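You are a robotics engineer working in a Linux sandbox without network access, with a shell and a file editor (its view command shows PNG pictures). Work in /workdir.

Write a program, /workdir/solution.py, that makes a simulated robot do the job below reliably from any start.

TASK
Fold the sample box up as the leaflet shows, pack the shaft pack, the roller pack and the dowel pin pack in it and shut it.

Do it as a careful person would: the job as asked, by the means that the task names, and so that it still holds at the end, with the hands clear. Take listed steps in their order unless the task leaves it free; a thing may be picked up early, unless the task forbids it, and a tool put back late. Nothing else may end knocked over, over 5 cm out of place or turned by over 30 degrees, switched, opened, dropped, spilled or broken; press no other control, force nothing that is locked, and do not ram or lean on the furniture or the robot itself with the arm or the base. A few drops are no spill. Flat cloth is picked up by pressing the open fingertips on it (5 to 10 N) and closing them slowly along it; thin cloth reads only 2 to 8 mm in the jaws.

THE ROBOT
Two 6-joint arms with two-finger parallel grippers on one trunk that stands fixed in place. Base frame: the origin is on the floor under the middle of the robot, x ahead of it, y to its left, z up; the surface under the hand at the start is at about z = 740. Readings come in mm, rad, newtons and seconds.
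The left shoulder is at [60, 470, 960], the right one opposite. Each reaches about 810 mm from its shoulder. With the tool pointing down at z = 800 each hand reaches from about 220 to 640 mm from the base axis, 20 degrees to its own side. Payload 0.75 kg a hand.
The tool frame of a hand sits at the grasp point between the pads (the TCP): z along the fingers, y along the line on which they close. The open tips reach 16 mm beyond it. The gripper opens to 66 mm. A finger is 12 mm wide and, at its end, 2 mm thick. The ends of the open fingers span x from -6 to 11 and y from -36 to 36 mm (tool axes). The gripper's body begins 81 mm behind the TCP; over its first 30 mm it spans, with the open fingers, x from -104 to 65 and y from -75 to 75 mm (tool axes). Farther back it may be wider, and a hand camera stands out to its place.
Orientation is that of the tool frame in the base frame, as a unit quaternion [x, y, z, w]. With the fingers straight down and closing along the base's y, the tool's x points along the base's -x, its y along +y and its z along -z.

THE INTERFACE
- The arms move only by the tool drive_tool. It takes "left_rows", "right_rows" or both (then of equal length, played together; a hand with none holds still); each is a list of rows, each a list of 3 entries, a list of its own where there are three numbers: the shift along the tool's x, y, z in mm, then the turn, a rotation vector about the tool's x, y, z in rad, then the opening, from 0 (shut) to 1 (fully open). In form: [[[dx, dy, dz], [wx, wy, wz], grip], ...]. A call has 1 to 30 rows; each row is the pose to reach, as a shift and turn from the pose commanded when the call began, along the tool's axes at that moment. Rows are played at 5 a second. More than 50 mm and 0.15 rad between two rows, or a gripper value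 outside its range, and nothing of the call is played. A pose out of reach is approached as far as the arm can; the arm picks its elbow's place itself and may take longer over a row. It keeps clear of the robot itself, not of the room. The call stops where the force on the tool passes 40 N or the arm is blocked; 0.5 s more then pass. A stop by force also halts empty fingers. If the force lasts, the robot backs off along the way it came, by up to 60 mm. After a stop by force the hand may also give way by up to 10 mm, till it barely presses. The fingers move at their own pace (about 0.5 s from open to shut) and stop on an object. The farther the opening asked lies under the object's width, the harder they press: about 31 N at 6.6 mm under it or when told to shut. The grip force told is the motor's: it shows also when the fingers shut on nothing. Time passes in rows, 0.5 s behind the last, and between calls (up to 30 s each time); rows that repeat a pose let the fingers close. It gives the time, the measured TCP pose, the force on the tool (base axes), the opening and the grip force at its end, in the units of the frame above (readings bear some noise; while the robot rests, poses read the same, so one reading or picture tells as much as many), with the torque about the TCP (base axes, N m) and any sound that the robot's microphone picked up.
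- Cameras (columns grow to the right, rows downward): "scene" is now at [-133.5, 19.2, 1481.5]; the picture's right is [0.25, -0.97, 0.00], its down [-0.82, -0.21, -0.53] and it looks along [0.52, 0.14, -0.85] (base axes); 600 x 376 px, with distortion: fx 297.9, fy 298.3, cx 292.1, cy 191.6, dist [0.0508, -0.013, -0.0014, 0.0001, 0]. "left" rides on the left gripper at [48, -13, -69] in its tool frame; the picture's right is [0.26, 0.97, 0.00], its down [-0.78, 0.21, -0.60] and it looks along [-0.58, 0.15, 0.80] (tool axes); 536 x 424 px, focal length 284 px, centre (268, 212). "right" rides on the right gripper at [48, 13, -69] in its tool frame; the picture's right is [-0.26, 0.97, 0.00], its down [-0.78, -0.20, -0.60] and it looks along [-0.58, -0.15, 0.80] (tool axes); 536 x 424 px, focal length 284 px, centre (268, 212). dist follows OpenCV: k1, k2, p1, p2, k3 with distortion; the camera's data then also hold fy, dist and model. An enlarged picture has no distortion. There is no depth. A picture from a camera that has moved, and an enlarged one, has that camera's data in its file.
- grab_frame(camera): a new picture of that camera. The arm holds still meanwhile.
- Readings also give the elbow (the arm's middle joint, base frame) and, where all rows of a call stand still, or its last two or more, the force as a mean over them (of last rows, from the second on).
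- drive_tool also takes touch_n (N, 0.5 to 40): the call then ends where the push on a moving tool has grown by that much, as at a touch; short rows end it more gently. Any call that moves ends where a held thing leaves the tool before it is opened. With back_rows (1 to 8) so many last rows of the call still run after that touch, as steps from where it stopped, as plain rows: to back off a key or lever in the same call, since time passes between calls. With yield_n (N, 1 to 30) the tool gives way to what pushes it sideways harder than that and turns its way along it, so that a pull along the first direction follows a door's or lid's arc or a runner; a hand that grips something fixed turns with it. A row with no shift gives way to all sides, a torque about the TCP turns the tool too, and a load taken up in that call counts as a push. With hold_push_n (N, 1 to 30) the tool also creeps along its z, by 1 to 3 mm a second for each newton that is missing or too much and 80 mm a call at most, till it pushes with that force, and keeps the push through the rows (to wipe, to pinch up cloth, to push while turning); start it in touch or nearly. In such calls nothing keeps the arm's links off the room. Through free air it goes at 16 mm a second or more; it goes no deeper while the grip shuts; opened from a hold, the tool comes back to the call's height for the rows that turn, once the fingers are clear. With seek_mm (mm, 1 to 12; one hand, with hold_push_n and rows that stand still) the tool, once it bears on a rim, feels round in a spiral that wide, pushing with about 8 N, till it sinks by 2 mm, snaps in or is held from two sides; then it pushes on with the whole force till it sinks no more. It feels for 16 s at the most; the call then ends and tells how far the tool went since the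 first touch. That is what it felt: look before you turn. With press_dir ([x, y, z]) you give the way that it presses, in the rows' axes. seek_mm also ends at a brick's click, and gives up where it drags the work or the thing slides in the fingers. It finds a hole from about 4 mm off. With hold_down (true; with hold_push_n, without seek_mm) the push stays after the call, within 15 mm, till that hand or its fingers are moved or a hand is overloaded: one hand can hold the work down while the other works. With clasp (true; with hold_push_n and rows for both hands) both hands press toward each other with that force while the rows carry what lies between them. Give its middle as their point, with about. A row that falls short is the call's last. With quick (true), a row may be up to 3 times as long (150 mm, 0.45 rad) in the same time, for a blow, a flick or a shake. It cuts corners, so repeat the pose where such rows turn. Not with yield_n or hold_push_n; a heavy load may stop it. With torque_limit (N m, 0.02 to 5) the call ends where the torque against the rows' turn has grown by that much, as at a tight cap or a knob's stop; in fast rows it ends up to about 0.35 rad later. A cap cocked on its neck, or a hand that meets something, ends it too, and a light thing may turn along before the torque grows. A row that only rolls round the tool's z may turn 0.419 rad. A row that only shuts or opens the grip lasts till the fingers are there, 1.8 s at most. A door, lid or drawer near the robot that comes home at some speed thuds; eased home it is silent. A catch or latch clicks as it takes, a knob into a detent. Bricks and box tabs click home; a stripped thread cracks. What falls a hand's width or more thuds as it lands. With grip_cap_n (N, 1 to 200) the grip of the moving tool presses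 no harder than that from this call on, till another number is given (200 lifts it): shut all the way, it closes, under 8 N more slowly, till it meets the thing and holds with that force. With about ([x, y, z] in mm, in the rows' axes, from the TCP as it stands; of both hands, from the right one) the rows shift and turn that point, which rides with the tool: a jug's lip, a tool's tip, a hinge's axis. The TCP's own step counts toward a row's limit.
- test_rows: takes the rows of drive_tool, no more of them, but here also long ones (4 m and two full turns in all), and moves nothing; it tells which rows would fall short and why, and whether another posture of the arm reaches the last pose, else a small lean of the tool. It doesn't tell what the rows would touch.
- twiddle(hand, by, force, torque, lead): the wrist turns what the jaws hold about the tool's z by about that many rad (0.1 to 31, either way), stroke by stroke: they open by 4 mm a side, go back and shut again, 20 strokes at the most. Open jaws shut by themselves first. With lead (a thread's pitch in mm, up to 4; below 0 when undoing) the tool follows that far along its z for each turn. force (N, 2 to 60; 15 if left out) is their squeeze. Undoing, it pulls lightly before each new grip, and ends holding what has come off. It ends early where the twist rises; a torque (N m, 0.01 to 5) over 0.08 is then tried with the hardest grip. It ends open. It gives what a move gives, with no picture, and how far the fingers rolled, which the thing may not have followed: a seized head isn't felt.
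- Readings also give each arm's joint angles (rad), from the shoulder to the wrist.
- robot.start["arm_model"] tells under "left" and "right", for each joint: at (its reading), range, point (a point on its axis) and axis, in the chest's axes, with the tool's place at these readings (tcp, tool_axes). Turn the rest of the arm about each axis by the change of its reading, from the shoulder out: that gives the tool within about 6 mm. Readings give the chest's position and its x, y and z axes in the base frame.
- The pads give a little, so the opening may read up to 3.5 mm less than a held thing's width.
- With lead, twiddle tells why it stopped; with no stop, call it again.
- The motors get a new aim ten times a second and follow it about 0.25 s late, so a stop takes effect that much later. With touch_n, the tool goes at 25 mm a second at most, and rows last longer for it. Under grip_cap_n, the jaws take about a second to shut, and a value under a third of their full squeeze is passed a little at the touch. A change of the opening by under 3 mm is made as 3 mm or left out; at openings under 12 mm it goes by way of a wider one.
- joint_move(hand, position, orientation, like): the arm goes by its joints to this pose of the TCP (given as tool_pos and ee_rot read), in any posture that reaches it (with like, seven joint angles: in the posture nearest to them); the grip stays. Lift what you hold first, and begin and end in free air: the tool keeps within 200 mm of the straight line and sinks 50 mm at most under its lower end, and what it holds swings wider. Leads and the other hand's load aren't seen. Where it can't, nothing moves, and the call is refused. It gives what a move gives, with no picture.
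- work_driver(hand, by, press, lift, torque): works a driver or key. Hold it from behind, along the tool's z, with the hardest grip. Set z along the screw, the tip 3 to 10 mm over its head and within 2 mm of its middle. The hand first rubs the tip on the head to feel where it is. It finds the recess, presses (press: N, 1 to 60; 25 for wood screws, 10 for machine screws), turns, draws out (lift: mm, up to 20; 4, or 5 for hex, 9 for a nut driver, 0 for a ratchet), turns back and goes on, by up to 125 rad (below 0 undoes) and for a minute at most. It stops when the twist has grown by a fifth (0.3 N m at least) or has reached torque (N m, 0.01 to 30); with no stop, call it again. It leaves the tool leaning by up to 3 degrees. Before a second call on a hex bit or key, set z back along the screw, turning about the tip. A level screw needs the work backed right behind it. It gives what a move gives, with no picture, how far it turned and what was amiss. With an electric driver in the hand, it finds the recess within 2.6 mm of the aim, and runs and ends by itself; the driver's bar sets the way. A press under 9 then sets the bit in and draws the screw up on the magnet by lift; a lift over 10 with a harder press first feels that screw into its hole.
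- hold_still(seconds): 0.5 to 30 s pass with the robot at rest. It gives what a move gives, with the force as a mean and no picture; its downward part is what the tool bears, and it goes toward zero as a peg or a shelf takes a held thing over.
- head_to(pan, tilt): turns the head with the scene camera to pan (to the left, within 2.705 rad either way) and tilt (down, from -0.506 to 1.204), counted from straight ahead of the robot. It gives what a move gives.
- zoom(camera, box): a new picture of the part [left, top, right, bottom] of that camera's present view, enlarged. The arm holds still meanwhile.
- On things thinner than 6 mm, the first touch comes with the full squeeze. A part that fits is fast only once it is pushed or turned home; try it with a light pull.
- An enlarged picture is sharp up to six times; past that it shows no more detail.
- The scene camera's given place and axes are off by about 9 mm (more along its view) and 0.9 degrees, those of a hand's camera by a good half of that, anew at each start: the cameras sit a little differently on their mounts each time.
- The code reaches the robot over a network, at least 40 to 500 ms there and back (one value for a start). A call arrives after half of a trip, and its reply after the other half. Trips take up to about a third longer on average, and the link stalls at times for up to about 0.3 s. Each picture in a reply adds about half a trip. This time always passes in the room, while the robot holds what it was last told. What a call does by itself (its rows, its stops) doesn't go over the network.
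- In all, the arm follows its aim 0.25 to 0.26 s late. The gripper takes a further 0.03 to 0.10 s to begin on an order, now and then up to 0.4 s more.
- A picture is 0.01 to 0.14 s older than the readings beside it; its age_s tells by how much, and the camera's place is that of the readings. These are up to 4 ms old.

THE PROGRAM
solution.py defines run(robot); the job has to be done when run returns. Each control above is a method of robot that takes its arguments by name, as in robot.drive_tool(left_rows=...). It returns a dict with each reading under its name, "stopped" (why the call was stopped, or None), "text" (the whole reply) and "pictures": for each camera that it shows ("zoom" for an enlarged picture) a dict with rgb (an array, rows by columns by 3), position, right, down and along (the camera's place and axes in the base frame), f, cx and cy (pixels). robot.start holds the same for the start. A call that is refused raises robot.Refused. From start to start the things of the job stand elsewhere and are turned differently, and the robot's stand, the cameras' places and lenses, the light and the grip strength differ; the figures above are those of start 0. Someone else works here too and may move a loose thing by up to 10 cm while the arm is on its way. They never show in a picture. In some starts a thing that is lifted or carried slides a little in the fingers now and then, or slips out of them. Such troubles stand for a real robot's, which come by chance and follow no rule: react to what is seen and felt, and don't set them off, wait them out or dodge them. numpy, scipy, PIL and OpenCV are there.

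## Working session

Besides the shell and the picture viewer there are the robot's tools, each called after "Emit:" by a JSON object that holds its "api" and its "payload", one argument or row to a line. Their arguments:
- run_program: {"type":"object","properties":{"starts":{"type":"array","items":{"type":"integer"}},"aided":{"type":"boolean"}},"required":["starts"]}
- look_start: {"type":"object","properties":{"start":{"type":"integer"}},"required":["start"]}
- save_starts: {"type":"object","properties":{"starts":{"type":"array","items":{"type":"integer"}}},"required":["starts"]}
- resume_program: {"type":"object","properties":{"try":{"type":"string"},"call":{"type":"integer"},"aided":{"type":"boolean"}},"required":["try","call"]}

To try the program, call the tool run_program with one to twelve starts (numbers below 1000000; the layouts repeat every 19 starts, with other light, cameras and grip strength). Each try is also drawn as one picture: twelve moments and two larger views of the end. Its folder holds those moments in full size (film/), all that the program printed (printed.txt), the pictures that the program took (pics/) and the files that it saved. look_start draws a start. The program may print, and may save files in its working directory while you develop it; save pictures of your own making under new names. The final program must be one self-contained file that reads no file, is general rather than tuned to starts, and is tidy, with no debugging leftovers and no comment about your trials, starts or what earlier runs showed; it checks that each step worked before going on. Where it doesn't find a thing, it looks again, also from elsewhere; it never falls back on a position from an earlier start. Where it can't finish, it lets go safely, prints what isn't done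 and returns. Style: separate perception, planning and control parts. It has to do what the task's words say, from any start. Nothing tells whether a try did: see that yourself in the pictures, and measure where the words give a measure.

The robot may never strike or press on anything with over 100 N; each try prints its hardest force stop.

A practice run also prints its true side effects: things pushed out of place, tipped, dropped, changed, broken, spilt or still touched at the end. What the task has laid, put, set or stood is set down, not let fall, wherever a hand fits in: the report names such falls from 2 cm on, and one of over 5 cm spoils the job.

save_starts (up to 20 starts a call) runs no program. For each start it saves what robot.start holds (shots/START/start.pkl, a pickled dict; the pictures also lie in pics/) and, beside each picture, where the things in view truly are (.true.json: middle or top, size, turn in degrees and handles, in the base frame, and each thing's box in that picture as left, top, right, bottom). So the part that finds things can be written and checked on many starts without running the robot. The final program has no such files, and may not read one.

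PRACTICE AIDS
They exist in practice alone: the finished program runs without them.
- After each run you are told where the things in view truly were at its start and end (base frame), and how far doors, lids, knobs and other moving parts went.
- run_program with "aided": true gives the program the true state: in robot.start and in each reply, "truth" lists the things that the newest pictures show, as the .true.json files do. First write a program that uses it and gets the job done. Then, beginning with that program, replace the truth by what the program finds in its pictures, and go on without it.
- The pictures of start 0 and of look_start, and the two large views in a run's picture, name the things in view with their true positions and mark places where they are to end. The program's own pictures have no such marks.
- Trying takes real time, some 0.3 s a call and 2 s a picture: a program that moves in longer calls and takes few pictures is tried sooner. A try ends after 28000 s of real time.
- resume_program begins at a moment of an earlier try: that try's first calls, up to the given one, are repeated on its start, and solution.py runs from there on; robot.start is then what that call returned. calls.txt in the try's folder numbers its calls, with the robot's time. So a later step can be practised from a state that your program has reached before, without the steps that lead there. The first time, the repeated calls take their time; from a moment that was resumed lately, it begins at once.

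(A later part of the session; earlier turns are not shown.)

```bash
cd /workdir && cat src/job.py exp.py src/dev.py
```

```text
class Job:
    def __init__(self, robot):
        self.robot, self.world, self.memo = robot, World(), {}
        self.control = Control(robot, self.world)
        self.eyes = Eyes(robot, self.world, self.control)

    def at(self, u, v, z):
        return apply(self.world.box(), (u, v, z))

    def axes(self, azimuth, tilt=0.0, roll=0.0):
        return aim(azimuth + self.world.yaw(), tilt, roll)

    def moved(self, mm, degrees):
        self.world.place(self.world.box(), mm, degrees)

    def press(self, force, width=OPEN, **places):
        """Sets the open fingertips of each hand on the card at its pose and presses."""
        C = self.control
        for hand, T in places.items():
            C.jump(hand, raised(T, 85))
        C.play({h: [Step(raised(T, 15), width)] for h, T in places.items()})
        C.play({h: [T, Step(force=-force * UP, at=(0, 0, TIP))] for h, T in places.items()}, step=6, hold=1)
        show(C, 'press', *places)

    def lift_off(self, *hands, mm=85):
        C = self.control
        C.play({h: [Step(force=np.zeros(3)), raised(C.goal(h), 10), raised(C.goal(h), mm)] for h in hands})

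    def drag(self, goal, force, *hands):
        """Slides the box under the pressing hands to a new pose."""
        C, start = self.control, self.world.box()
        grips = {h: inv(start) @ C.goal(h) for h in hands}
        felt = {h: apply(inv(start) @ C.tool(h), (0, 0, TIP)) for h in hands}
        paths = {}
        for h in hands:
            poses = [blend(start, goal, t) @ grips[h] for t in np.linspace(0, 1, 5)]
            paths[h] = [Step(b, force=force * (0.25 * unit(b[:3, 3] - a[:3, 3] + 1e-6) - UP)) for a, b in zip(poses, poses[1:])]
        C.play(paths, step=10, spin=0.04, hold=1)
        show(C, 'dragged', *hands)
        for h in hands:
            C.settle(h, within=3, tries=2, level=True)
        C.play({h: [Step(pose(C.goal(h)[:3, :3], np.append(C.tool(h)[:2, 3], C.goal(h)[2, 3])), force=-force * UP)] for h in hands})
        show(C, 'drag end', *hands)
        self.world.place(goal, 8, 3)

    def fork(self, panel, along, R):
        parent = self.world.frame(PANELS[panel].parent)
        return Fork(parent @ crease_frame(panel, along), R)

    def lift_edge(self, hand, panel, along, R, squeeze=7, press=22):
        """Prises a flat panel's edge off the table: one fingertip stands by the crease, the other squeezes the edge and rises."""
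        C, fork, length = self.control, self.fork(panel, along, R), reach_of(panel)
        anchor = np.array([max(length + 3.5 - OPEN, -15), 0, CARD / 2])

        def anchored():
            return np.append(apply(inv(fork.frame) @ C.tool(hand), fork.finger(-1, C.arms[hand].width))[:2], CARD / 2)

        T = fork.pose(-1, anchor, -1)
        C.jump(hand, raised(T, 70))
        C.go(hand, Step(raised(T, 12), OPEN))
        C.settle(hand, 1.0, level=True)
        C.go(hand, T, Step(force=-press * UP, at=fork.finger(-1)), step=5, hold=1)
        anchor = anchored()
        width = min(length - anchor[0], OPEN)
        C.go(hand, Step(fork.pose(-1, anchor, -1, width), width - 8), hold=3, grip_cap_n=squeeze)
        anchor = anchored()
        print('  lift', panel, anchor, C.arms[hand].width)
        C.go(hand, fork.pose(-1, anchor, -2.9, C.arms[hand].width))
        C.go(hand, *lift_path(fork, length, anchor, -2.9, 36, press), spin=0.14)
        print('  lifted', C.arms[hand].width)
        T = C.goal(hand)
        C.go(hand, Step(width=min(C.arms[hand].width + 4, OPEN), force=np.zeros(3)), raised(T, 3), Step(width=OPEN), backed(T, 25),
             raised(backed(T, 25), 40), grip_cap_n=200)
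        self.moved(3, 2)
        self.world.expect(**{panel: (10, 9)})

    def push_over(self, hand, panel, along, R, peak, force=1.2):
        """Bends a lifted panel far past upright, since the card springs about half the way back."""
        C, fork, length = self.control, self.fork(panel, along, R), reach_of(panel)
        start = self.world.angles()[panel]
        T = fork.pose(1, push_point(length, start) + 6 * X_AXIS)
        C.jump(hand, raised(T, 85))
        C.go(hand, Step(raised(T, 20), OPEN), T, step=20)
        C.settle(hand, 1.5)
        show(C, 'push start', hand)
        C.go(hand, *push_over_path(fork, length, start, peak, force), step=8, hold=1)
        C.settle(hand, 2.0, tries=2)
        show(C, 'pushed', hand); self.peek()
        rest = 0.6 * peak - 6
        back = [Step(fork.pose(1, push_point(length, a)), force=np.zeros(3)) for a in np.linspace(peak, max(rest, 85), 5)[1:]]
        C.go(hand, *back, raised(back[-1].pose, 60), step=15)
        self.moved(2, 1)
        self.world.expect(**{panel: (rest, 6)})

    def fold_ear(self, hand, ear, width=16.5):
        """Sweeps an ear round, then pinches it against its side wall so that it stays folded."""
        C, side = self.control, PANELS[ear].parent
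        fork = self.fork(side, 0, self.axes(90 * SIDE[hand], 26))
        way = np.sign(fork.frame[:3, 1] @ self.world.box()[:3, 1]) * (1 if "B" in ear else -1)
        path = ear_path(fork, way, np.array([2.0, 0, 8]), 1, EAR_TURN)
        C.jump(hand, raised(path[0].pose, 95))
        C.go(hand, Step(raised(path[0].pose, 60), OPEN), path[0], step=25)
        C.go(hand, *path[1:], step=8)
        back = [Step(s.pose, force=np.zeros(3)) for s in path[-2:1:-1]]
        path = ear_path(fork, way, 51 * spoke(self.world.angles()[side]) - 20 * UP, -1, EAR_SWEEP)
        C.go(hand, *back, raised(back[-1].pose, 70), Step(raised(path[0].pose, 45), path[0].width), path[0], step=25)
        C.go(hand, *path[1:], step=8)
        C.settle(hand, 2.0, tries=2)
        anchor = np.append(4.0, apply(inv(fork.frame) @ path[-1].pose, (0, 0, TIP))[1:])
        pinch = [Step(fork.pose(1, anchor, 0, w), w, np.zeros(3)) for w in np.linspace(OPEN, width, 7)]
        C.go(hand, *pinch[3:], hold=1)
        show(C, 'pinched', hand); self.peek()
        C.go(hand, *pinch[::-1], raised(pinch[0].pose, 65), step=15)
        self.moved(2, 1)
        self.world.expect(**{ear: (86, 8), side: (self.world.angles()[side], 3)})

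    def curl_front(self, hand):
        C, fork = self.control, self.fork("front", 0, self.axes(0))
        path = curl_path(fork)
        C.jump(hand, raised(path[0].pose, 80))
        C.go(hand, Step(raised(path[0].pose, 15), OPEN), path[0], step=20)
        C.settle(hand, 1.0)
        C.go(hand, *path[1:], step=8); show(C, 'curl', hand); self.peek()
        C.go(hand, *[Step(s.pose, force=np.zeros(3)) for s in path[-2:-4:-1]], shift(fork.direction(65 * X_AXIS)) @ path[-3].pose, step=15)
        self.peek()

    def fold_knee(self, hand):
        C, fork = self.control, self.fork("front", 0, self.axes(0))
        path = knee_path(fork, 27)
        C.go(hand, Step(shift(fork.direction(15 * X_AXIS)) @ path[0].pose, path[0].width), path[0], step=20)
        for part in (path[1:3], path[3:5], path[5:]):
            C.go(hand, *part, step=8); show(C, 'knee', hand); self.peek()
        C.go(hand, Step(force=-7 * UP), hold=1); show(C, 'knee', hand); self.peek()
        C.go(hand, *[Step(s.pose, force=np.zeros(3)) for s in path[-2:-5:-1]], shift(fork.direction(50 * X_AXIS)) @ path[-4].pose, step=15)
        self.peek()

    def roll_front(self, hand):
        C, fork = self.control, self.fork("front", 0, self.axes(0))
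        path = roll_path(fork)
        C.go(hand, Step(shift(fork.direction((50, 0, 25))) @ path[0].pose, 3), Step(shift(fork.direction((50, 0, 25))) @ path[0].pose, OPEN), path[0])
        C.settle(hand, 1.0)
        for part in (path[1:4], path[4:7], path[7:9], path[9:]):
            C.go(hand, *part, step=8, spin=0.06); show(C, 'roll', hand); self.peek()
        C.go(hand, *[Step(fork.pose(1, (0.5, 0, 20), 0, w), w, np.zeros(3)) for w in (14, 10, 6)], hold=2)
        show(C, 'squeezed', hand); self.peek()
        C.go(hand, Step(raised(C.goal(hand), -8), force=-10 * UP), hold=2, step=4)
        show(C, 'down', hand); self.peek()
        C.go(hand, Step(width=40, force=np.zeros(3)), raised(C.goal(hand), 2), raised(C.goal(hand), 90))
        self.peek()

    def inspect(self, hand, u, v, height=180, tilt=10):
        """Stands back toward the hand's own end of the box and looks at a place on it."""
        C = self.control
        low = TABLE + 105 - apply(C.goal(hand), (0, 0, TIP))[2]
        if low > 5:
            C.go(hand, raised(C.goal(hand), low), step=45)
        C.jump(hand, view_pose(self.at(u, v, 0), self.axes(90 * SIDE[hand], tilt), height))
        return self.eyes.look(hand)

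    def peek(self):
        self.eyes.picture('scene'); print('   peek', self.robot.tell())
def calib(J):
    W,C,E,robot=J.world,J.control,J.eyes,J.robot
    b=robot.truth['sample box']; W.place(pose(rot(UP*math.radians(b['yaw'])),b['centre']),5,1)
    C.jump('right',tool_at([330,-300,950],aim(30,0)))
    for az,tilt,roll,u,v in ((-30,0,0,40,0),(-30,-15,-70,40,100),(-60,25,90,0,0),(20,10,20,100,130),(-110,20,0,30,-60),(-30,-20,30,40,40)):
        T=view_pose(J.at(u,v,0),aim(az,tilt,roll),210)
        if margin('left',T)<0.05 or T[0,3]<260: print('skip',az,T[:3,3]);continue
        C.jump('left',T); E.look('left')
    C.jump('left',tool_at([330,330,950],aim(-30,0)))
    for az,tilt,roll,u,v in ((50,0,0,110,-90),(90,10,30,30,-100),(60,25,-90,90,-100),(110,20,0,30,0),(70,30,-30,110,30),(70,0,0,40,-60)):
        T=view_pose(J.at(u,v,0),aim(az,tilt,roll),200)
        if margin('right',T)<0.05 or T[0,3]<260: print('skip',az,T[:3,3]);continue
        C.jump('right',T); E.look('right')
    C.jump('right',tool_at([360,-250,950],aim(70,20)))
def drag(J):
    W,C,E=J.world,J.control,J.eyes
    goal=on_table(335,40,3)
    J.press(5,left=pressing(J.at(0,190,CARD),J.axes(-90)),right=pressing(J.at(0,-160,CARD),J.axes(90,30)))
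    J.drag(goal,5,'left','right')
    J.lift_off('left','right',mm=100);E.look('left');E.look('right')
    C.jump('left',view_pose(J.at(0,0,0),J.axes(-90,0),220));E.look('left')
def tries(J,hand,panel,view,*a,enough=13):
    for cap in (7,7,9,5):
        J.lift_edge(hand,panel,*a,squeeze=cap);J.inspect(hand,*view)
        if J.world.angles()[panel]>enough or 'DRY' in globals(): break
def inner(J):
    W,C,E=J.world,J.control,J.eyes
    C.jump('left',tool_at([330,330,900],aim(-60,0)))
    tries(J,'right','inner',(0,-120),0,J.axes(0),enough=6)
def holdR(J): J.press(18,right=pressing(J.at(0,-60,CARD),J.axes(90,40)));J.moved(2,0.5)
def side(J,p,s):
    W,C,E=J.world,J.control,J.eyes
    tries(J,'left',p,(90*s,20),35,J.axes(-90))
    holdR(J);E.look('left')
    J.push_over('left',p,55,J.axes(-90,18),142);J.inspect('left',90*s,20)
def sideR(J): side(J,'sideR',1)
def drag2(J):
    W,C,E=J.world,J.control,J.eyes
    J.press(5,left=pressing(J.at(0,190,CARD),J.axes(-90)))
    J.drag(on_table(415,40,0),5,'left','right')
    J.lift_off('left','right',mm=100);J.inspect('right',0,-120);J.inspect('left',0,20)
def sideL(J): side(J,'sideL',-1)
def earsB(J):
    for e,s in (('earBL',-1),('earBR',1)):
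        J.fold_ear('left',e);J.inspect('left',60*s,40)
def holdL(J):
    J.lift_off('right');J.inspect('right',0,-120)
    J.press(18,2,left=pressing(J.at(0,52,CARD),J.axes(-90,38)));J.moved(2,0.5);J.eyes.look('right')
def earsF(J):
    for e,s in (('earFL',-1),('earFR',1)):
        J.fold_ear('right',e);J.inspect('right',60*s,-90)
def need(J,name,least): assert 'DRY' in globals() or J.robot.truth[name]['now']>least
def curl(J): J.curl_front('right');need(J,'front wall',15)
def knee(J): J.fold_knee('right');need(J,'inner wall',25)
def roll(J): J.roll_front('right')
def run(robot): run_stages(robot,[calib,drag,inner,sideR,drag2,sideL,earsB,holdL,earsF,curl,knee,roll])
import pickle, time, builtins, base64, zlib, traceback
_f=open('log.txt','w')
def print(*a,**k): builtins.print(*a,**k,file=_f,flush=True)
np.set_printoptions(suppress=True,linewidth=200,precision=2)
TN={'left side':'sideL','right side':'sideR','left front ear':'earFL','right front ear':'earFR','left back ear':'earBL','right back ear':'earBR','front wall':'front','wall top':'top','inner wall':'inner','back wall':'back','lid':'lid','lid flap':'flap','left lid wing':'wingL','right lid wing':'wingR'}
class Spy:
    def __init__(s,robot): s.r=robot; s.n=0; s.start=robot.start; s.Refused=robot.Refused; s.truth={}; s.note(robot.start)
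    def note(s,r):
        if r.get('truth') and r.get('pictures'):
            s.fresh={t['name'].replace('sample box ',''):t for t in r['truth']}; s.truth.update(s.fresh)
    def __getattr__(s,name):
        def f(**kw):
            try: r=getattr(s.r,name)(**kw)
            finally: s.n+=1
            s.note(r)
            ex=[(k,v) for k,v in r.items() if not k.startswith(('left_','right_','text','truth','chest','head','pictures','stopped','clock','left joints','right joints','stops so far','taken'))]
            if r.get('stopped'): ex.append(r['stopped'])
            if ex and name not in('zoom','test_rows'): print('   EXTRA',s.n,ex)
            return r
        return f
    def tell(s):
        t=getattr(s,'fresh',{}); b=t.get('sample box',{})
        return f"{b.get('centre')} {b.get('yaw')} {b.get('tilt')} "+' '.join(f"{TN.get(k,k)}={v['now']:.0f}" for k,v in t.items() if 'now' in v and abs(v['now'])>0.5)
def felt(C,h):
    a=C.arms[h]; qc=joints_near(h,a.command,a.q)
    tau=(qc+lag(a.q,a.way)-a.q)*STIFFNESS; w=1/np.array([0.12,1.5,1.0,0.4,0.4,0.1])
    return np.linalg.lstsq(levers(h,a.q,a.step.at)*w[:,None],tau*w,rcond=None)[0]
def show(C,tag,*hands):
    for h in hands or HANDS:
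        a=C.arms[h];T=C.tool(h);Bi=inv(C.world.box());R=Bi[:3,:3]
        w=np.degrees(rotvec(T[:3,:3]@C.goal(h)[:3,:3].T))
        print(f"#{C.robot.n} {tag} {h[0]} t={C.reply['clock']} tip={np.round(apply(Bi@T,[0,0,TIP]),1)} d={np.round(R@C.miss(h),1)} f={np.round(R@felt(C,h),1)} w={a.width} g={C.reply[h+'_grasp_force']}")
LAGS=[]
def _logged(fn,kind):
    def g(self,*a,**k):
        fn(self,*a,**k)
        for h in ([a[0]] if kind=='jump' else a[0]):
            m=self.arms[h]; LAGS.append((self.robot.n,kind,h,joints_near(h,m.command,m.q),m.q,m.way,m.wanted,m.step.force,m.force,m.trim,self.reply[h+'_ft_force'],self.reply[h+'_ft_torque']))
    return g
Control.jump=_logged(Control.jump,'jump'); Control.play=_logged(Control.play,'play')
def draw_fit(cam,T,angles,name=None,up=1):
    im=cv2.resize(cam.rgb,None,fx=up,fy=up,interpolation=cv2.INTER_CUBIC).copy()
    fr=fold(angles); idx,flat=visible_rim(cam,T,fr)
    for p in rim_pixels(cam,T,fr,idx,flat): cv2.circle(im,tuple(np.round((p+0.5)*up-0.5).astype(int).tolist()),1,(0,255,0),-1)
    cs,_=cv2.findContours(cv2.resize(cam.blocked,None,fx=up,fy=up),cv2.RETR_LIST,cv2.CHAIN_APPROX_SIMPLE); cv2.drawContours(im,cs,-1,(255,0,0),1)
    if name: cv2.imwrite(name,im[:,:,::-1])
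    return im
def tile(ims,name,cols=3,scale=1):
    h=max(i.shape[0] for i in ims);w=max(i.shape[1] for i in ims)
    ims=[np.pad(i,((0,h-i.shape[0]),(0,w-i.shape[1]),(0,0))) for i in ims]
    while len(ims)%cols: ims.append(0*ims[0])
    W=np.vstack([np.hstack(ims[i:i+cols]) for i in range(0,len(ims),cols)])
    cv2.imwrite(name,cv2.resize(W,None,fx=scale,fy=scale,interpolation=cv2.INTER_AREA)[:,:,::-1])
def _plain(o):
    if isinstance(o,Step): return ('Step',vars(o))
    return o
def checkpoint(J,name):
    C=J.control
    st=dict(n=C.robot.n,name=name,world=dict(vars(J.world)),arms={h:{k:_plain(v) for k,v in vars(a).items()} for h,a in C.arms.items()},memo=J.memo)
    pickle.dump(st,open(f'ck_{name}.pkl','wb')); pickle.dump(LAGS,open('lags.pkl','wb')); print(f'== checkpoint {name} call {C.robot.n} t={C.reply.get("clock")}')
def restore(J,blob):
    st=pickle.loads(zlib.decompress(base64.b64decode(blob))); C=J.control
    vars(J.world).update(st['world']); C.robot.n=st['n']; J.memo=st['memo']
    for h,d in st['arms'].items():
        d['step']=Step(**d['step'][1]); vars(C.arms[h]).update(d)
    return st['name']
def run_stages(robot,stages):
    J=Job(Spy(robot)); done=restore(J,RESUME) if RESUME else None
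    try:
        for f in stages:
            if done:
                if f.__name__==done: done=None
                continue
            f(J); checkpoint(J,f.__name__)
    except Exception:
        print(traceback.format_exc()); show(J.control,'fail'); pickle.dump(LAGS,open('lags.pkl','wb'))
def afresh(J):
    C,W=J.control,J.world
    C.take(J.robot.start)
    for h in HANDS: C.restart(h,round(C.arms[h].width))
    J.eyes.picture('scene'); t=J.robot.truth; b=t['sample box']
    W.place(pose(rot(UP*math.radians(b['yaw'])),b['centre']),4,1); W.expect(**{TN[k]:(v['now'],2) for k,v in t.items() if 'now' in v and k in TN})
```

```bash
cd /workdir && cat src/vision.py src/eyes.py; cat runs/034_start10/log.txt; cat mk dr dry.py
```

```text
class Camera:
    """A picture with its lens and its pose (camera frame: x right, y down, z along the view)."""

    def __init__(self, picture):
        self.rgb = picture["rgb"]
        axes = np.column_stack([picture["right"], picture["down"], picture["along"]])
        self.T = pose(Rotation.from_matrix(axes).as_matrix(), picture["position"])
        self.f = np.array([picture["f"], picture.get("fy", picture["f"])])
        self.c = np.array([picture["cx"], picture["cy"]])
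        self.dist = picture.get("dist")
        self.size = np.array(self.rgb.shape[1::-1])
        smooth = cv2.GaussianBlur(self.rgb.astype(np.float32), (0, 0), 0.7)
        self.brown = smooth[..., 0] - smooth[..., 2]
        self.blocked = np.zeros(self.rgb.shape[:2], np.uint8)

    def pixels(self, q):
        """Pixels of points given in the camera frame."""
        n = q[..., :2] / np.maximum(q[..., 2:], 1.0)
        if self.dist is not None:
            k1, k2, p1, p2, k3 = self.dist
            x, y = n[..., 0], n[..., 1]
            r2 = np.minimum(x * x + y * y, 2.5)
            g = 1 + k1 * r2 + k2 * r2 ** 2 + k3 * r2 ** 3
            n = np.stack([x * g + 2 * p1 * x * y + p2 * (r2 + 2 * x * x), y * g + p1 * (r2 + 2 * y * y) + 2 * p2 * x * y], -1)
        return n * self.f + self.c - 0.5

    def project(self, points, T=None):
        return self.pixels(apply(inv(self.T if T is None else T), points))

    def block(self, q, grow):
        """Marks the outline of a convex body (corners in the camera frame) as hiding what lies behind it."""
        q = np.asarray(q, float)
        near = 8.0
        front, rear = q[q[:, 2] >= near], q[q[:, 2] < near]
        if not len(front):
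            return
        cuts = [a + (b - a) * (a[2] - near) / (a[2] - b[2]) for a in front for b in rear]
        hull = cv2.convexHull(np.clip(self.pixels(np.vstack([front] + cuts)), -2e4, 2e4).astype(np.int32))
        cv2.fillConvexPoly(self.blocked, hull, 1)
        cv2.polylines(self.blocked, [hull], True, 1, 2 * int(grow) + 1)


def sample(image, px):
    px = np.asarray(px, np.float32)
    return cv2.remap(image, px[..., 0], px[..., 1], cv2.INTER_LINEAR, borderMode=cv2.BORDER_REPLICATE)


def finger_corners(side, opening):
    rings = ((16, -5, 7, 0, 2), (-39, -23, 25, 4, 27), (-56, -30, 31, 6, 30), (-81, -24, 24, 6, 30))
    return np.array([(x, side * (opening / 2 + y), z) for z, x0, x1, y0, y1 in rings for x in (x0, x1) for y in (y0, y1)], float)


def cuboid(x0, x1, y0, y1, z0, z1):
    return np.array([(x, y, z) for x in (x0, x1) for y in (y0, y1) for z in (z0, z1)], float)


HAND_BODY = [cuboid(-22, 22, -80, 80, -111, -81), cuboid(-30, 30, -28, 28, -215, -111), cuboid(-108, -25, -24, 24, -152, -92),
             cuboid(30, 66, -28, 28, -95, -55)]


def delta(x):
    return pose(rot(x[3:6]), x[:3])


def edge_strength(brown, px, normal, reach, width):
    """How much the card's colour ends at each offset along the normals: rows of values from 0 to 1."""
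    offsets = np.arange(-reach - width, reach + width + 0.01, 0.5)
    along = normal[:, ::-1] * [1, -1]
    spots = px[:, None] + offsets[None, :, None] * normal[:, None]
    profile = sum(sample(brown, spots + k * along[:, None]) for k in (-1.5, 0, 1.5)) / 3
    n = int(2 * width)
    total = np.cumsum(np.pad(profile, ((0, 0), (1, 0))), 1)
    means = (total[:, n:] - total[:, :-n]) / n
    inside, outside = means[:, :-n - 1], means[:, n + 1:]
    return offsets[n:-n], np.clip((inside - outside) / (np.abs(inside) + 14), 0, 1) * np.clip(inside / 18, 0, 1)


def visible_rim(cam, T, frames):
    """The rim samples that the camera (at T in the box frame) sees: their indices and places on the flat blank."""
    F = np.array(list(frames.values()))[RIM_INDEX]
    eye = T[:3, 3]
    middle = np.einsum("nij,nj->ni", F[:, :3, :3], RIM_POINT + [0, 0, CARD / 2]) + F[:, :3, 3]
    view = eye - middle
    facing = (view * F[:, :3, 2]).sum(1) / np.linalg.norm(view, axis=1)
    flat = RIM_POINT + np.outer(facing > 0, [0, 0, CARD])
    points = np.einsum("nij,nj->ni", F[:, :3, :3], flat) + F[:, :3, 3]
    q = apply(inv(T), points)
    px = cam.pixels(q)
    ok = (np.abs(facing) > 0.12) & (q[:, 2] > 25) & (px > 3).all(1) & (px < cam.size - 4).all(1)
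    index = np.flatnonzero(ok)
    index = index[cam.blocked[px[index, 1].astype(int), px[index, 0].astype(int)] == 0]
    index = index[~hidden_by_card(eye, points[index], RIM_PANEL[index], frames)]
    return index, flat[index]


def rim_pixels(cam, T, frames, index, flat):
    F = np.array(list(frames.values()))[RIM_INDEX[index]]
    return cam.project(np.einsum("nij,nj->ni", F[:, :3, :3], flat) + F[:, :3, 3], T)


def fit_rim(cam, state, root, scales=(5, 3, 2, 1.3, 1.0, 1.0)):
    """Fits y (prior: zero, covariance root @ root.T) so that the model's rim meets the card's edges in the picture.

    state(y) gives the camera's pose in the box frame and the crease angles."""
    size = len(root)
    unit_steps = np.linalg.norm(root, axis=1) * 0.01
    z = np.zeros(size)
    for scale in (None,) + tuple(scales):
        y = root @ z
        T, angles = state(y)
        frames = fold(angles)
        index, flat = visible_rim(cam, T, frames)
        if len(index) < 8:
            return None
        px = rim_pixels(cam, T, frames, index, flat)
        along = rim_pixels(cam, T, frames, index, flat + RIM_ALONG[index]) - px
        out = rim_pixels(cam, T, frames, index, flat + RIM_OUT[index]) - px
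        length = np.linalg.norm(along, axis=1, keepdims=True) + 1e-9
        normal = along[:, ::-1] * [1, -1] / length
        normal *= np.sign((normal * out).sum(1, keepdims=True))
        share = np.minimum(length[:, 0] * 1.25, 1.0)
        columns = []
        for k, h in enumerate(unit_steps):
            moved, bent = state(y + np.eye(size)[k] * h)
            nudged = rim_pixels(cam, moved, frames if bent == angles else fold(bent), index, flat)
            columns.append(((nudged - px) * normal).sum(1) / h)
        J = np.column_stack(columns) @ root
        if scale is None:
            reach = int(np.clip(2.5 * np.percentile(np.linalg.norm(J, axis=1), 90), 12, 80))
            z = search_rim(J, share, *edge_strength(cam.brown, px, normal, reach, 2.5))
            continue
        offsets, strength = edge_strength(cam.brown, px, normal, math.ceil(3 * scale), 1.5 if scale < 3 else 2.5)
        step = np.zeros(size)
        for _ in range(5):
            p = strength ** 3 * np.exp(-0.5 * ((offsets - (J @ step)[:, None]) / scale) ** 2)
            mass = p.sum(1)
            target = (p * offsets).sum(1) / (mass + 1e-9)
            hit = share * mass / (mass + 0.02)
            H = J.T @ (J * hit[:, None]) / (2 * scale ** 2) + np.eye(size)
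            step = np.linalg.solve(H, J.T @ (hit * target) / (2 * scale ** 2) - z)
        z = z + step
    owners = RIM_PANEL[index]
    return dict(y=root @ z, cov=root @ np.linalg.inv(H) @ root.T, surprise=float(z @ z), score=hit.sum() / share.sum(), count=hit.sum(),
                panels={n: (hit[owners == n].sum(), share[owners == n].sum()) for n in set(owners)})


def search_rim(J, share, offsets, strength):
    """Evolves random guesses (in units of the prior's spread) toward the best overall match."""
    size, rng = J.shape[1], np.random.default_rng(0)
    guesses = np.vstack([np.zeros(size), rng.normal(size=(1500, size))])
    rows = np.arange(len(J))
    for blur in (12, 8, 5, 3, 2):
        kernel = np.exp(-0.5 * (np.arange(-4 * blur, 4 * blur + 1) / (2.0 * blur)) ** 2)
        wide = np.pad(strength, ((0, 0), (4 * blur, 4 * blur)))
        field = np.max([wide[:, k:k + len(offsets)] * w for k, w in list(enumerate(kernel))[::max(1, blur // 3)]], 0)
        field[:, [0, -1]] = 0
        columns = np.clip(np.round((guesses @ J.T - offsets[0]) * 2).astype(int), 0, len(offsets) - 1)
        merit = np.minimum(field, 0.5)[rows, columns] @ share - 0.25 * (guesses ** 2).sum(1)
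        best = guesses[np.argsort(-merit)[:40]]
        width = np.linalg.cholesky(np.linalg.inv(J.T @ J / len(J) / (0.7 * blur) ** 2 * size / 2 + 4 * np.eye(size)))
        guesses = np.vstack([best, best[rng.integers(0, 40, 900) * rng.integers(0, 41, 900) // 40] + rng.normal(size=(900, size)) @ width.T])
    return best[0]


CREASES = [n for n in PANELS if n != "base" and not n.startswith("tab")]


class World:
    """One Kalman filter over the box's pose, its creases, the arms' joint offsets and the cameras' mounts."""

    BOX, SCENE = slice(0, 6), slice(6, 12)
    ARM = {"left": slice(12, 25), "right": slice(25, 38)}
    FOLDS = slice(38, 38 + len(CREASES))

    def __init__(self):
        arm = [0.012, 0.012, 0.012, 0.035, 0.035, 0.045] + [4.0] * 3 + [0.007] * 3 + [0.004]
        spread = [300, 300, 0.1, 2e-4, 2e-4, 1.0] + [7, 7, 10, 0.012, 0.012, 0.012] + arm + arm + [0.05] * len(CREASES)
        self.x = np.zeros(len(spread))
        self.P = np.diag(np.square(spread))
        self.x[2] = TABLE

    def box(self, x=None):
        x = self.x if x is None else x
        return pose(rot(UP * x[5]) @ rot([x[3], x[4], 0]), x[:3])

    def yaw(self):
        return math.degrees(self.x[5])

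    def angles(self, x=None):
        return dict(zip(CREASES, (self.x if x is None else x)[self.FOLDS].tolist()))

    def frame(self, panel):
        return self.box() @ fold(self.angles())[panel]

    def sigma(self, crease):
        k = self.FOLDS.start + CREASES.index(crease)
        return math.sqrt(self.P[k, k])

    def reset(self, k, value, spread):
        self.x[k] = value
        self.P[k, :] = self.P[:, k] = 0
        self.P[k, k] = spread ** 2

    def expect(self, **creases):
        """Sets what is believed of creases that were moved: name=(degrees, spread)."""
        for name, (value, spread) in creases.items():
            self.reset(self.FOLDS.start + CREASES.index(name), value, spread)

    def place(self, T, mm, degrees):
        """Sets what is believed of the box's pose after it may have moved."""
        for k, value, spread in ((0, T[0, 3], mm), (1, T[1, 3], mm), (5, math.atan2(T[1, 0], T[0, 0]), math.radians(degrees))):
            self.reset(k, value, spread)

    def joint_error(self, hand, q, x=None):
        """What has to be added to the joint readings to get the true angles."""
        p = (self.x if x is None else x)[self.ARM[hand]]
        error = p[:6].copy()
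        error[1] += p[12] * (0.75 * math.sin(q[1] + CRANK) + 0.35 * math.sin(q[1] + q[2]) - 0.85)
        return error

    def tool(self, hand, q, read, x=None):
        """True tool pose from the joint angles and the tool pose that were read."""
        return forward(hand, q + self.joint_error(hand, q, x))[0] @ inv(forward(hand, q)[0]) @ read

    def camera(self, cam, x=None):
        x = self.x if x is None else x
        if cam.hand is None:
            return cam.T @ delta(x[self.SCENE])
        return self.tool(cam.hand, cam.q, cam.T, x) @ delta(x[self.ARM[cam.hand]][6:12])

    def see_box(self, cam, least=0.4):
        """Fits the box in a picture and takes the result in, if enough of the rim was found."""
        T0, angles = inv(self.box()) @ self.camera(cam), self.x[self.FOLDS].copy()
        free = np.flatnonzero(np.diag(self.P)[self.FOLDS] > 0.01)

        def observed(x):
            D = inv(T0) @ inv(self.box(x)) @ self.camera(cam, x)
            return np.r_[D[:3, 3], rotvec(D[:3, :3]), (x[self.FOLDS] - angles)[free]]

        def state(y):
            bent = angles.copy()
            bent[free] += y[6:]
            return T0 @ delta(y), dict(zip(CREASES, bent.tolist()))

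        H = self.jacobian(observed)
        noise = [0.5] * 3 + [0.0015] * 3 if cam.hand else [0.3] * 3 + [0.0004] * 3
        S = H @ self.P @ H.T + np.diag(np.square(noise + [0.3] * len(free)))
        fit = fit_rim(cam, state, np.linalg.cholesky(S))
        if fit is None or fit["score"] < least or fit["count"] < 12:
            return None
        K = self.P @ H.T @ np.linalg.inv(S)
        self.x = self.x + K @ fit["y"]
        self.P = self.P - K @ (S - fit["cov"]) @ K.T
        self.P = (self.P + self.P.T) / 2
        return fit

    def jacobian(self, function):
        base = function(self.x)
        return np.column_stack([(function(self.x + step) - base) / 1e-4 for step in np.eye(len(self.x)) * 1e-4])


class Eyes:
    """Takes pictures and hands them to the world's filter."""

    def __init__(self, robot, world, control):
        self.robot, self.world, self.control = robot, world, control

    def picture(self, name, box=None):
        reply = self.robot.zoom(camera=name, box=box) if box else self.robot.grab_frame(camera=name)
        return self.prepare(name, reply["pictures"]["zoom" if box else name])

    def prepare(self, name, picture):
        cam = Camera(picture)
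        cam.hand = None if name == "scene" else name
        cam.q = None if name == "scene" else self.control.arms[name].q.copy()
        to_camera = inv(self.world.camera(cam))
        for hand, arm in self.control.arms.items():
            tool = to_camera @ self.control.tool(hand)
            grow = cam.f[0] * (0.035 if hand == name else 0.012)
            for side in (1, -1):
                cam.block(apply(tool, finger_corners(side, arm.width)), grow)
            if hand != name:
                for body in HAND_BODY:
                    cam.block(apply(tool, body), grow)
                elbow, wrist = forward(hand, arm.q)[1][2:4]
                for a, b in ((SHOULDER[hand], elbow), (elbow, wrist)):
                    cam.block(apply(to_camera, np.vstack([p + cuboid(-32, 32, -32, 32, -32, 32) for p in (a, b)])), grow)
        if name == "scene":
            cam.block(apply(to_camera, cuboid(-60, 142, -600, 600, 890, 915)), 3)
        return cam

    def look(self, name, box=None, tag=''):
        cam = self.picture(name, box)
        W = self.world
        fit = W.see_box(cam)
        draw_fit(cam, inv(W.box()) @ W.camera(cam), W.angles(), f'fit{self.robot.n:03d}_{name}.png')
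        print(f"  #{self.robot.n} {tag} {name}", 'NOFIT' if fit is None else f"s={fit['score']:.2f} n={fit['count']:.0f} z={fit['surprise']:.0f}", np.round(W.x[:2], 1), f'{W.yaw():.1f}',
              ' '.join(f"{k}={v:.0f}" + (f"~{W.sigma(k):.0f}" if W.sigma(k) > 1.5 else '') for k, v in W.angles().items() if abs(v) > 1), '| T', self.robot.tell())
        return fit

    def scene_zoom(self, centre, radius):
        c = self.scene
        x, y = c.project(np.asarray(centre, float))
        s = c.f[0] * radius / apply(inv(c.T), centre)[2]
        s = min(s, 280)
        x, y = np.clip(x, s, 600 - s), np.clip(y, s * 0.627, 376 - s * 0.627)
        return [int(x - s), int(y - s * 0.627), int(x + s), int(y + s * 0.627)]
#173 curl r t=274.6 tip=[  1.7 -96.4  95.7] d=[ 1.7 -3.3 -0.5] f=[ 0.2  2.  -0.1] w=66.1 g=0.9
   peek [398.0, 53.0, 741.0] -2.0 0 inner=19 top=8 earBL=86 earBR=87 front=51 earFR=84 sideL=75 sideR=78
   peek [398.0, 53.0, 741.0] -2.0 0 inner=11 earBL=86 earBR=87 top=1 front=22 sideL=75 sideR=78 earFR=84
== checkpoint curl call 176 t=277.1
#178 knee r t=280.8 tip=[  -2.7 -180.5   46.5] d=[-2.7 -3.1 -1.2] f=[ 2.   3.3 -0.2] w=1.4 g=0.0
   peek [399.0, 53.0, 741.0] -2.0 0 inner=12 top=2 earBL=86 earBR=87 front=23 sideL=75 sideR=78 earFR=84
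#180 knee r t=282.8 tip=[  -0.  -147.1   45.6] d=[-0.  -0.4  6. ] f=[ 3.   4.7 -7.7] w=1.7 g=0.1
   peek [399.0, 54.0, 741.0] -2.0 0 inner=79 top=8 earBL=86 earBR=87 earFR=84 sideL=75 sideR=78
#182 knee r t=285.4 tip=[   0.8 -108.8   11. ] d=[ 0.8 -0.9  3.7] f=[ 0.2  1.  -2.7] w=2.0 g=0.0
   peek [399.0, 54.0, 741.0] -2.0 0 inner=155 top=14 earBL=86 earBR=87 earFR=84 sideL=75 sideR=78
#184 knee r t=286.9 tip=[   0.6 -108.9    7.2] d=[ 0.6 -1.  -0.1] f=[-1.9 -2.4 -3.8] w=3.8 g=3.5
   peek [399.0, 54.0, 741.0] -2.0 0 inner=155 top=22 earBL=86 earBR=87 earFR=84 sideL=75 sideR=78
   peek [399.0, 54.0, 741.0] -2.0 0 inner=86 earBL=86 earBR=87 top=8 front=8 sideL=75 sideR=78 earFR=84
== checkpoint knee call 187 t=290.0
#192 roll r t=298.9 tip=[ -2.8 -96.8  52.8] d=[-2.8 -2.4 -6.1] f=[0.7 1.1 6.4] w=66.1 g=0.4
   peek [399.0, 54.0, 741.0] -2.0 0 inner=86 top=7 front=36 earBL=86 earBR=87 earFR=84 sideL=75 sideR=78
#194 roll r t=301.2 tip=[  2.4 -63.4  65.6] d=[ 2.4 -3.5 -0.9] f=[-0.4  1.1  1.6] w=66.1 g=0.3
   peek [399.0, 54.0, 741.0] -2.0 0 inner=83 top=7 front=78 earBL=86 earBR=87 earFR=86 sideL=75 sideR=77
#196 roll r t=303.4 tip=[  4.3 -57.2  50.6] d=[ 4.3  6.7 17.1] f=[  1.5   2.  -13.6] w=47.0 g=7.6
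   peek [399.0, 54.0, 741.0] -2.0 0 top=6 inner=82 front=92 earBL=86 earFR=97 earBR=87 sideL=77 sideR=78
#198 roll r t=306.0 tip=[  4.6 -56.9  56.7] d=[ 4.6 18.4 37. ] f=[ -0.1  -1.1 -22.2] w=40.0 g=21.3
   peek [399.0, 54.0, 741.0] -2.0 0 inner=89 top=4 front=92 earBL=86 earBR=87 earFR=97 sideL=79 sideR=78
#200 squeezed r t=307.9 tip=[  4.6 -59.2  56.6] d=[ 4.6 19.8 35.1] f=[ -4.1  -7.6 -14.2] w=35.4 g=19.2
   peek [399.0, 54.0, 741.0] -2.0 0 inner=93 top=3 front=92 earBL=86 earBR=87 earFR=96 sideL=80 sideR=80
   EXTRA 202 ['stopped in row 4 (right hand): the force on the tool passed its limit at 40 N (the readings are from after the stop); the commanded pose is now the measured one']
Traceback (most recent call last):
  File "solution.py", line 1082, in run_stages
    f(J); checkpoint(J,f.__name__)
    ~^^^
  File "solution.py", line 1146, in roll
    def roll(J): J.roll_front('right')
                 ~~~~~~~~~~~~^^^^^^^^^
  File "solution.py", line 993, in roll_front
    C.go(hand, Step(raised(C.goal(hand), -8), force=-10 * UP), hold=2, step=4)
    ~~~~^^^^^^^^^^^^^^^^^^^^^^^^^^^^^^^^^^^^^^^^^^^^^^^^^^^^^^^^^^^^^^^^^^^^^^
  File "solution.py", line 584, in go
    self.play({hand: path}, **options)
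    ~~~~~~~~~^^^^^^^^^^^^^^^^^^^^^^^^^
  File "solution.py", line 1044, in g
    fn(self,*a,**k)
    ~~^^^^^^^^^^^^^
  File "solution.py", line 617, in play
    raise Stopped(trouble)
<run_path>.Stopped: stopped in row 4 (right hand): the force on the tool passed its limit at 40 N (the readings are from after the stop); the commanded pose is now the measured one

#202 fail l t=309.6 tip=[-0.2 52.2  9.4] d=[0.1 0.2 2.7] f=[ -0.1  -0.2 -21.7] w=2.0 g=0.0
#202 fail r t=309.6 tip=[  5.2 -61.   56.2] d=[0. 0. 0.] f=[-0.8 -0.9 -1. ] w=33.3 g=3.6
#!/usr/bin/env python3
"""mk exp.py [run-number stage]: builds solution.py (with a checkpoint embedded for resume_program)"""
import sys,glob,base64,zlib,pickle,subprocess,os
os.chdir('/workdir')
blob=None
if len(sys.argv)>2:
    f=glob.glob(f'runs/{int(sys.argv[2]):03d}_*/ck_{sys.argv[3]}.pkl'); f=[x for x in f if len(sys.argv)<5 or f'start{sys.argv[4]}/' in x][0]
    raw=open(f,'rb').read(); blob=base64.b64encode(zlib.compress(raw)).decode(); print('resume',os.path.dirname(f),'call',pickle.loads(raw)['n'])
parts=['base','model','vision','control','eyes','plan','job','dev']
src=''.join(open(f'src/{p}.py').read() for p in parts if os.path.exists(f'src/{p}.py'))+f'RESUME={blob!r}\n'+open(sys.argv[1]).read()
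open('solution.py','w').write(src); compile(src,'solution.py','exec'); subprocess.run('date')
#!/bin/bash
cd /workdir; python3 dry.py "$@" | grep -v "^[a-z_0-9]*:[0-9]* go [a-z+]* {\('fing-[a-zA-Z]*': -\?[0-9],\? \?\)*}"
"""dry run of solution.py: ideal arms, reports joint margins and clearances per call"""
import sys,os,pickle,json,glob
import numpy as np
from scipy.spatial import cKDTree
os.makedirs('/tmp/dry',exist_ok=True); src=open('/workdir/solution.py').read(); os.chdir('/tmp/dry')
G={};exec(compile(src,'solution.py','exec'),G);globals().update({k:v for k,v in G.items() if k not in('print','__name__')})
S=int(sys.argv[1]) if len(sys.argv)>1 else 10
start=pickle.load(open(f'/workdir/shots/{S}/start.pkl','rb'))
start['truth']=json.load(open(f'/workdir/shots/{S}/pics/000_scene.true.json'))['things']
def surf(c,n=7):
    t=np.linspace(0,1,n);a,b,d=np.meshgrid(t,t,t,indexing='ij');m=(a%1==0)|(b%1==0)|(d%1==0);a,b,d=a[m],b[m],d[m]
    c=c.reshape(2,2,2,3);return sum(c[i,j,k]*((a if i else 1-a)*(b if j else 1-b)*(d if k else 1-d))[:,None] for i in(0,1) for j in(0,1) for k in(0,1))
BODY=np.vstack([surf(b,9) for b in HAND_BODY])
def fingers(w): return np.vstack([surf(finger_corners(s,w)[4*k:4*k+8],8) for s in(1,-1) for k in range(3)])
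def links(h,q):
    p=forward(h,q)[1];t=np.linspace(0,1,15)[:,None]
    return np.vstack([p[1]+(p[2]-p[1])*t,p[2]+(p[3]-p[2])*t])
def card_dist(W,pts):
    out={};fr=fold(W.angles())
    for n,p in PANELS.items():
        q=apply(inv(W.box()@fr[n]),pts);a=(q[:,:2]@p.normals.T-p.offsets).max(1);b=np.abs(q[:,2]-1.5)-1.5
        out[n]=np.where((a<0)&(b<0),np.maximum(a,b),np.hypot(np.maximum(a,0),np.maximum(b,0))).min()
    return out
def check(C,states,tag):
    rep={}
    def low(k,v): rep[k]=min(rep.get(k,1e9),v)
    for st in states:
        P={}
        for h in HANDS:
            a=C.arms[h];q,w=st.get(h,(a.q,a.width));T=C.world.tool(h,q,forward(h,q)[0]);P[h]=(apply(T,BODY),apply(T,fingers(w)),links(h,q))
            if h in st:
                low('margin',100*min((q-LIMITS[:,0]).min(),(LIMITS[:,1]-q).min(),q[2]-CRANK-0.15));low('pitch',np.degrees(abs(q[4])))
                low('table',P[h][0][:,2].min()-TABLE);low('xmin',P[h][0][:,0].min()-142);low('xmax',555-(P[h][0][:,0]-0.7*(P[h][0][:,2]-TABLE)).max())
                for n,d in card_dist(C.world,P[h][0]).items(): low('body-'+n,d)
                for n,d in card_dist(C.world,P[h][1]).items(): low('fing-'+n,d+6)
        A,B=[np.vstack(P[h][:2]) for h in HANDS]
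        low('hands',cKDTree(A).query(B)[0].min()-10);low('arms',min(cKDTree(P['left'][2]).query(B)[0].min(),cKDTree(P['right'][2]).query(A)[0].min())-45)
    bad={k:int(round(v-6*k.startswith('fing')+10*(k=='hands'))) for k,v in rep.items() if v<12}
    f=sys._getframe(2)
    while f.f_code.co_name in('go','settle','g'): f=f.f_back
    if bad: print(f'{f.f_code.co_name}:{f.f_lineno}',tag,bad)
def body_gap(T):
    p=apply(T,BODY); p=p[p[:,2]<880]
    return p[:,0].min()-178 if len(p) else 99
class R:
    Refused=Exception
    def __init__(s): s.start=start
    def __getattr__(s,n): return lambda **k: dict(start,stopped=None,pictures={})
CLK=[0]
def setarm(C,h,q,w):
    a=C.arms[h];a.q=q.copy();a.read=forward(h,q)[0];a.width=w
def play(C,paths,step=30.0,spin=0.11,hold=0,trimmed=False,**o):
    rows=C.rows(paths,step,spin,hold,trimmed);n=len(next(iter(rows.values())));CLK[0]+=n*0.2+0.9
    W={h:(lambda r:max(r['step'].width,55 if 'grip_cap_n' in o or (C.arms[h].width==55) else 0) if r['step'].width==0 and ('grip_cap_n' in o or C.arms[h].width==55) else r['step'].width) for h in rows}
    for h in rows:
        Cs=[C.arms[h].command]+[r['command'] for r in rows[h]]
        g=np.array([gap(a,b) for a,b in zip(Cs,Cs[1:])]).max(0)
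        if g[0]>50 or g[1]>0.15: print('ROW TOO LONG',g)
    check(C,[{h:(rows[h][i]['wanted'],W[h](rows[h][i])) for h in rows} for i in range(n)],'go '+'+'.join(rows))
    for h in rows:
        m=min(min((q-LIMITS[:,0]).min(),(LIMITS[:,1]-q).min()) for q in [r['driven'] for r in rows[h]])
        b=min(body_gap(r['command']) for r in rows[h])
        if m<0.04 or b<8: f=sys._getframe(2); print(f'{f.f_code.co_name}:{f.f_lineno} DRIVEN',h,round(m*100),'body',round(b))
    for h in rows: vars(C.arms[h]).update(rows[h][-1]);setarm(C,h,rows[h][-1]['wanted'],W[h](rows[h][-1]))
def jump(C,h,T):
    a=C.arms[h];q=C.readings_for(h,T);CLK[0]+=3
    check(C,[{h:(a.q+(q-a.q)*t,a.width)} for t in np.linspace(0,1,12)],'jump '+h)
    a.command,a.wanted,a.driven=forward(h,q)[0],q,q;a.step=Step(T,force=np.zeros(3)).after(a.step);setarm(C,h,q,a.width)
Control.play,Control.jump=play,jump
Control.take=(lambda old: lambda s,r: old(s,r) if not hasattr(s,'reply') else None)(Control.take)
Eyes.look=lambda s,*a,**k: {'score':1,'panels':{n:(9,9) for n in PANELS}}
Eyes.picture=lambda *a,**k:None;G['tipzoom']=G['tile']=lambda *a:None
G['show']=lambda *a:None;G['DRY']=True
G['print']=lambda *a,**k: print(*a) if isinstance(a[0],str) and a[0].startswith(('==','Trace','skip','!')) else None
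G['run'](R());print('sim s',round(CLK[0]))
```

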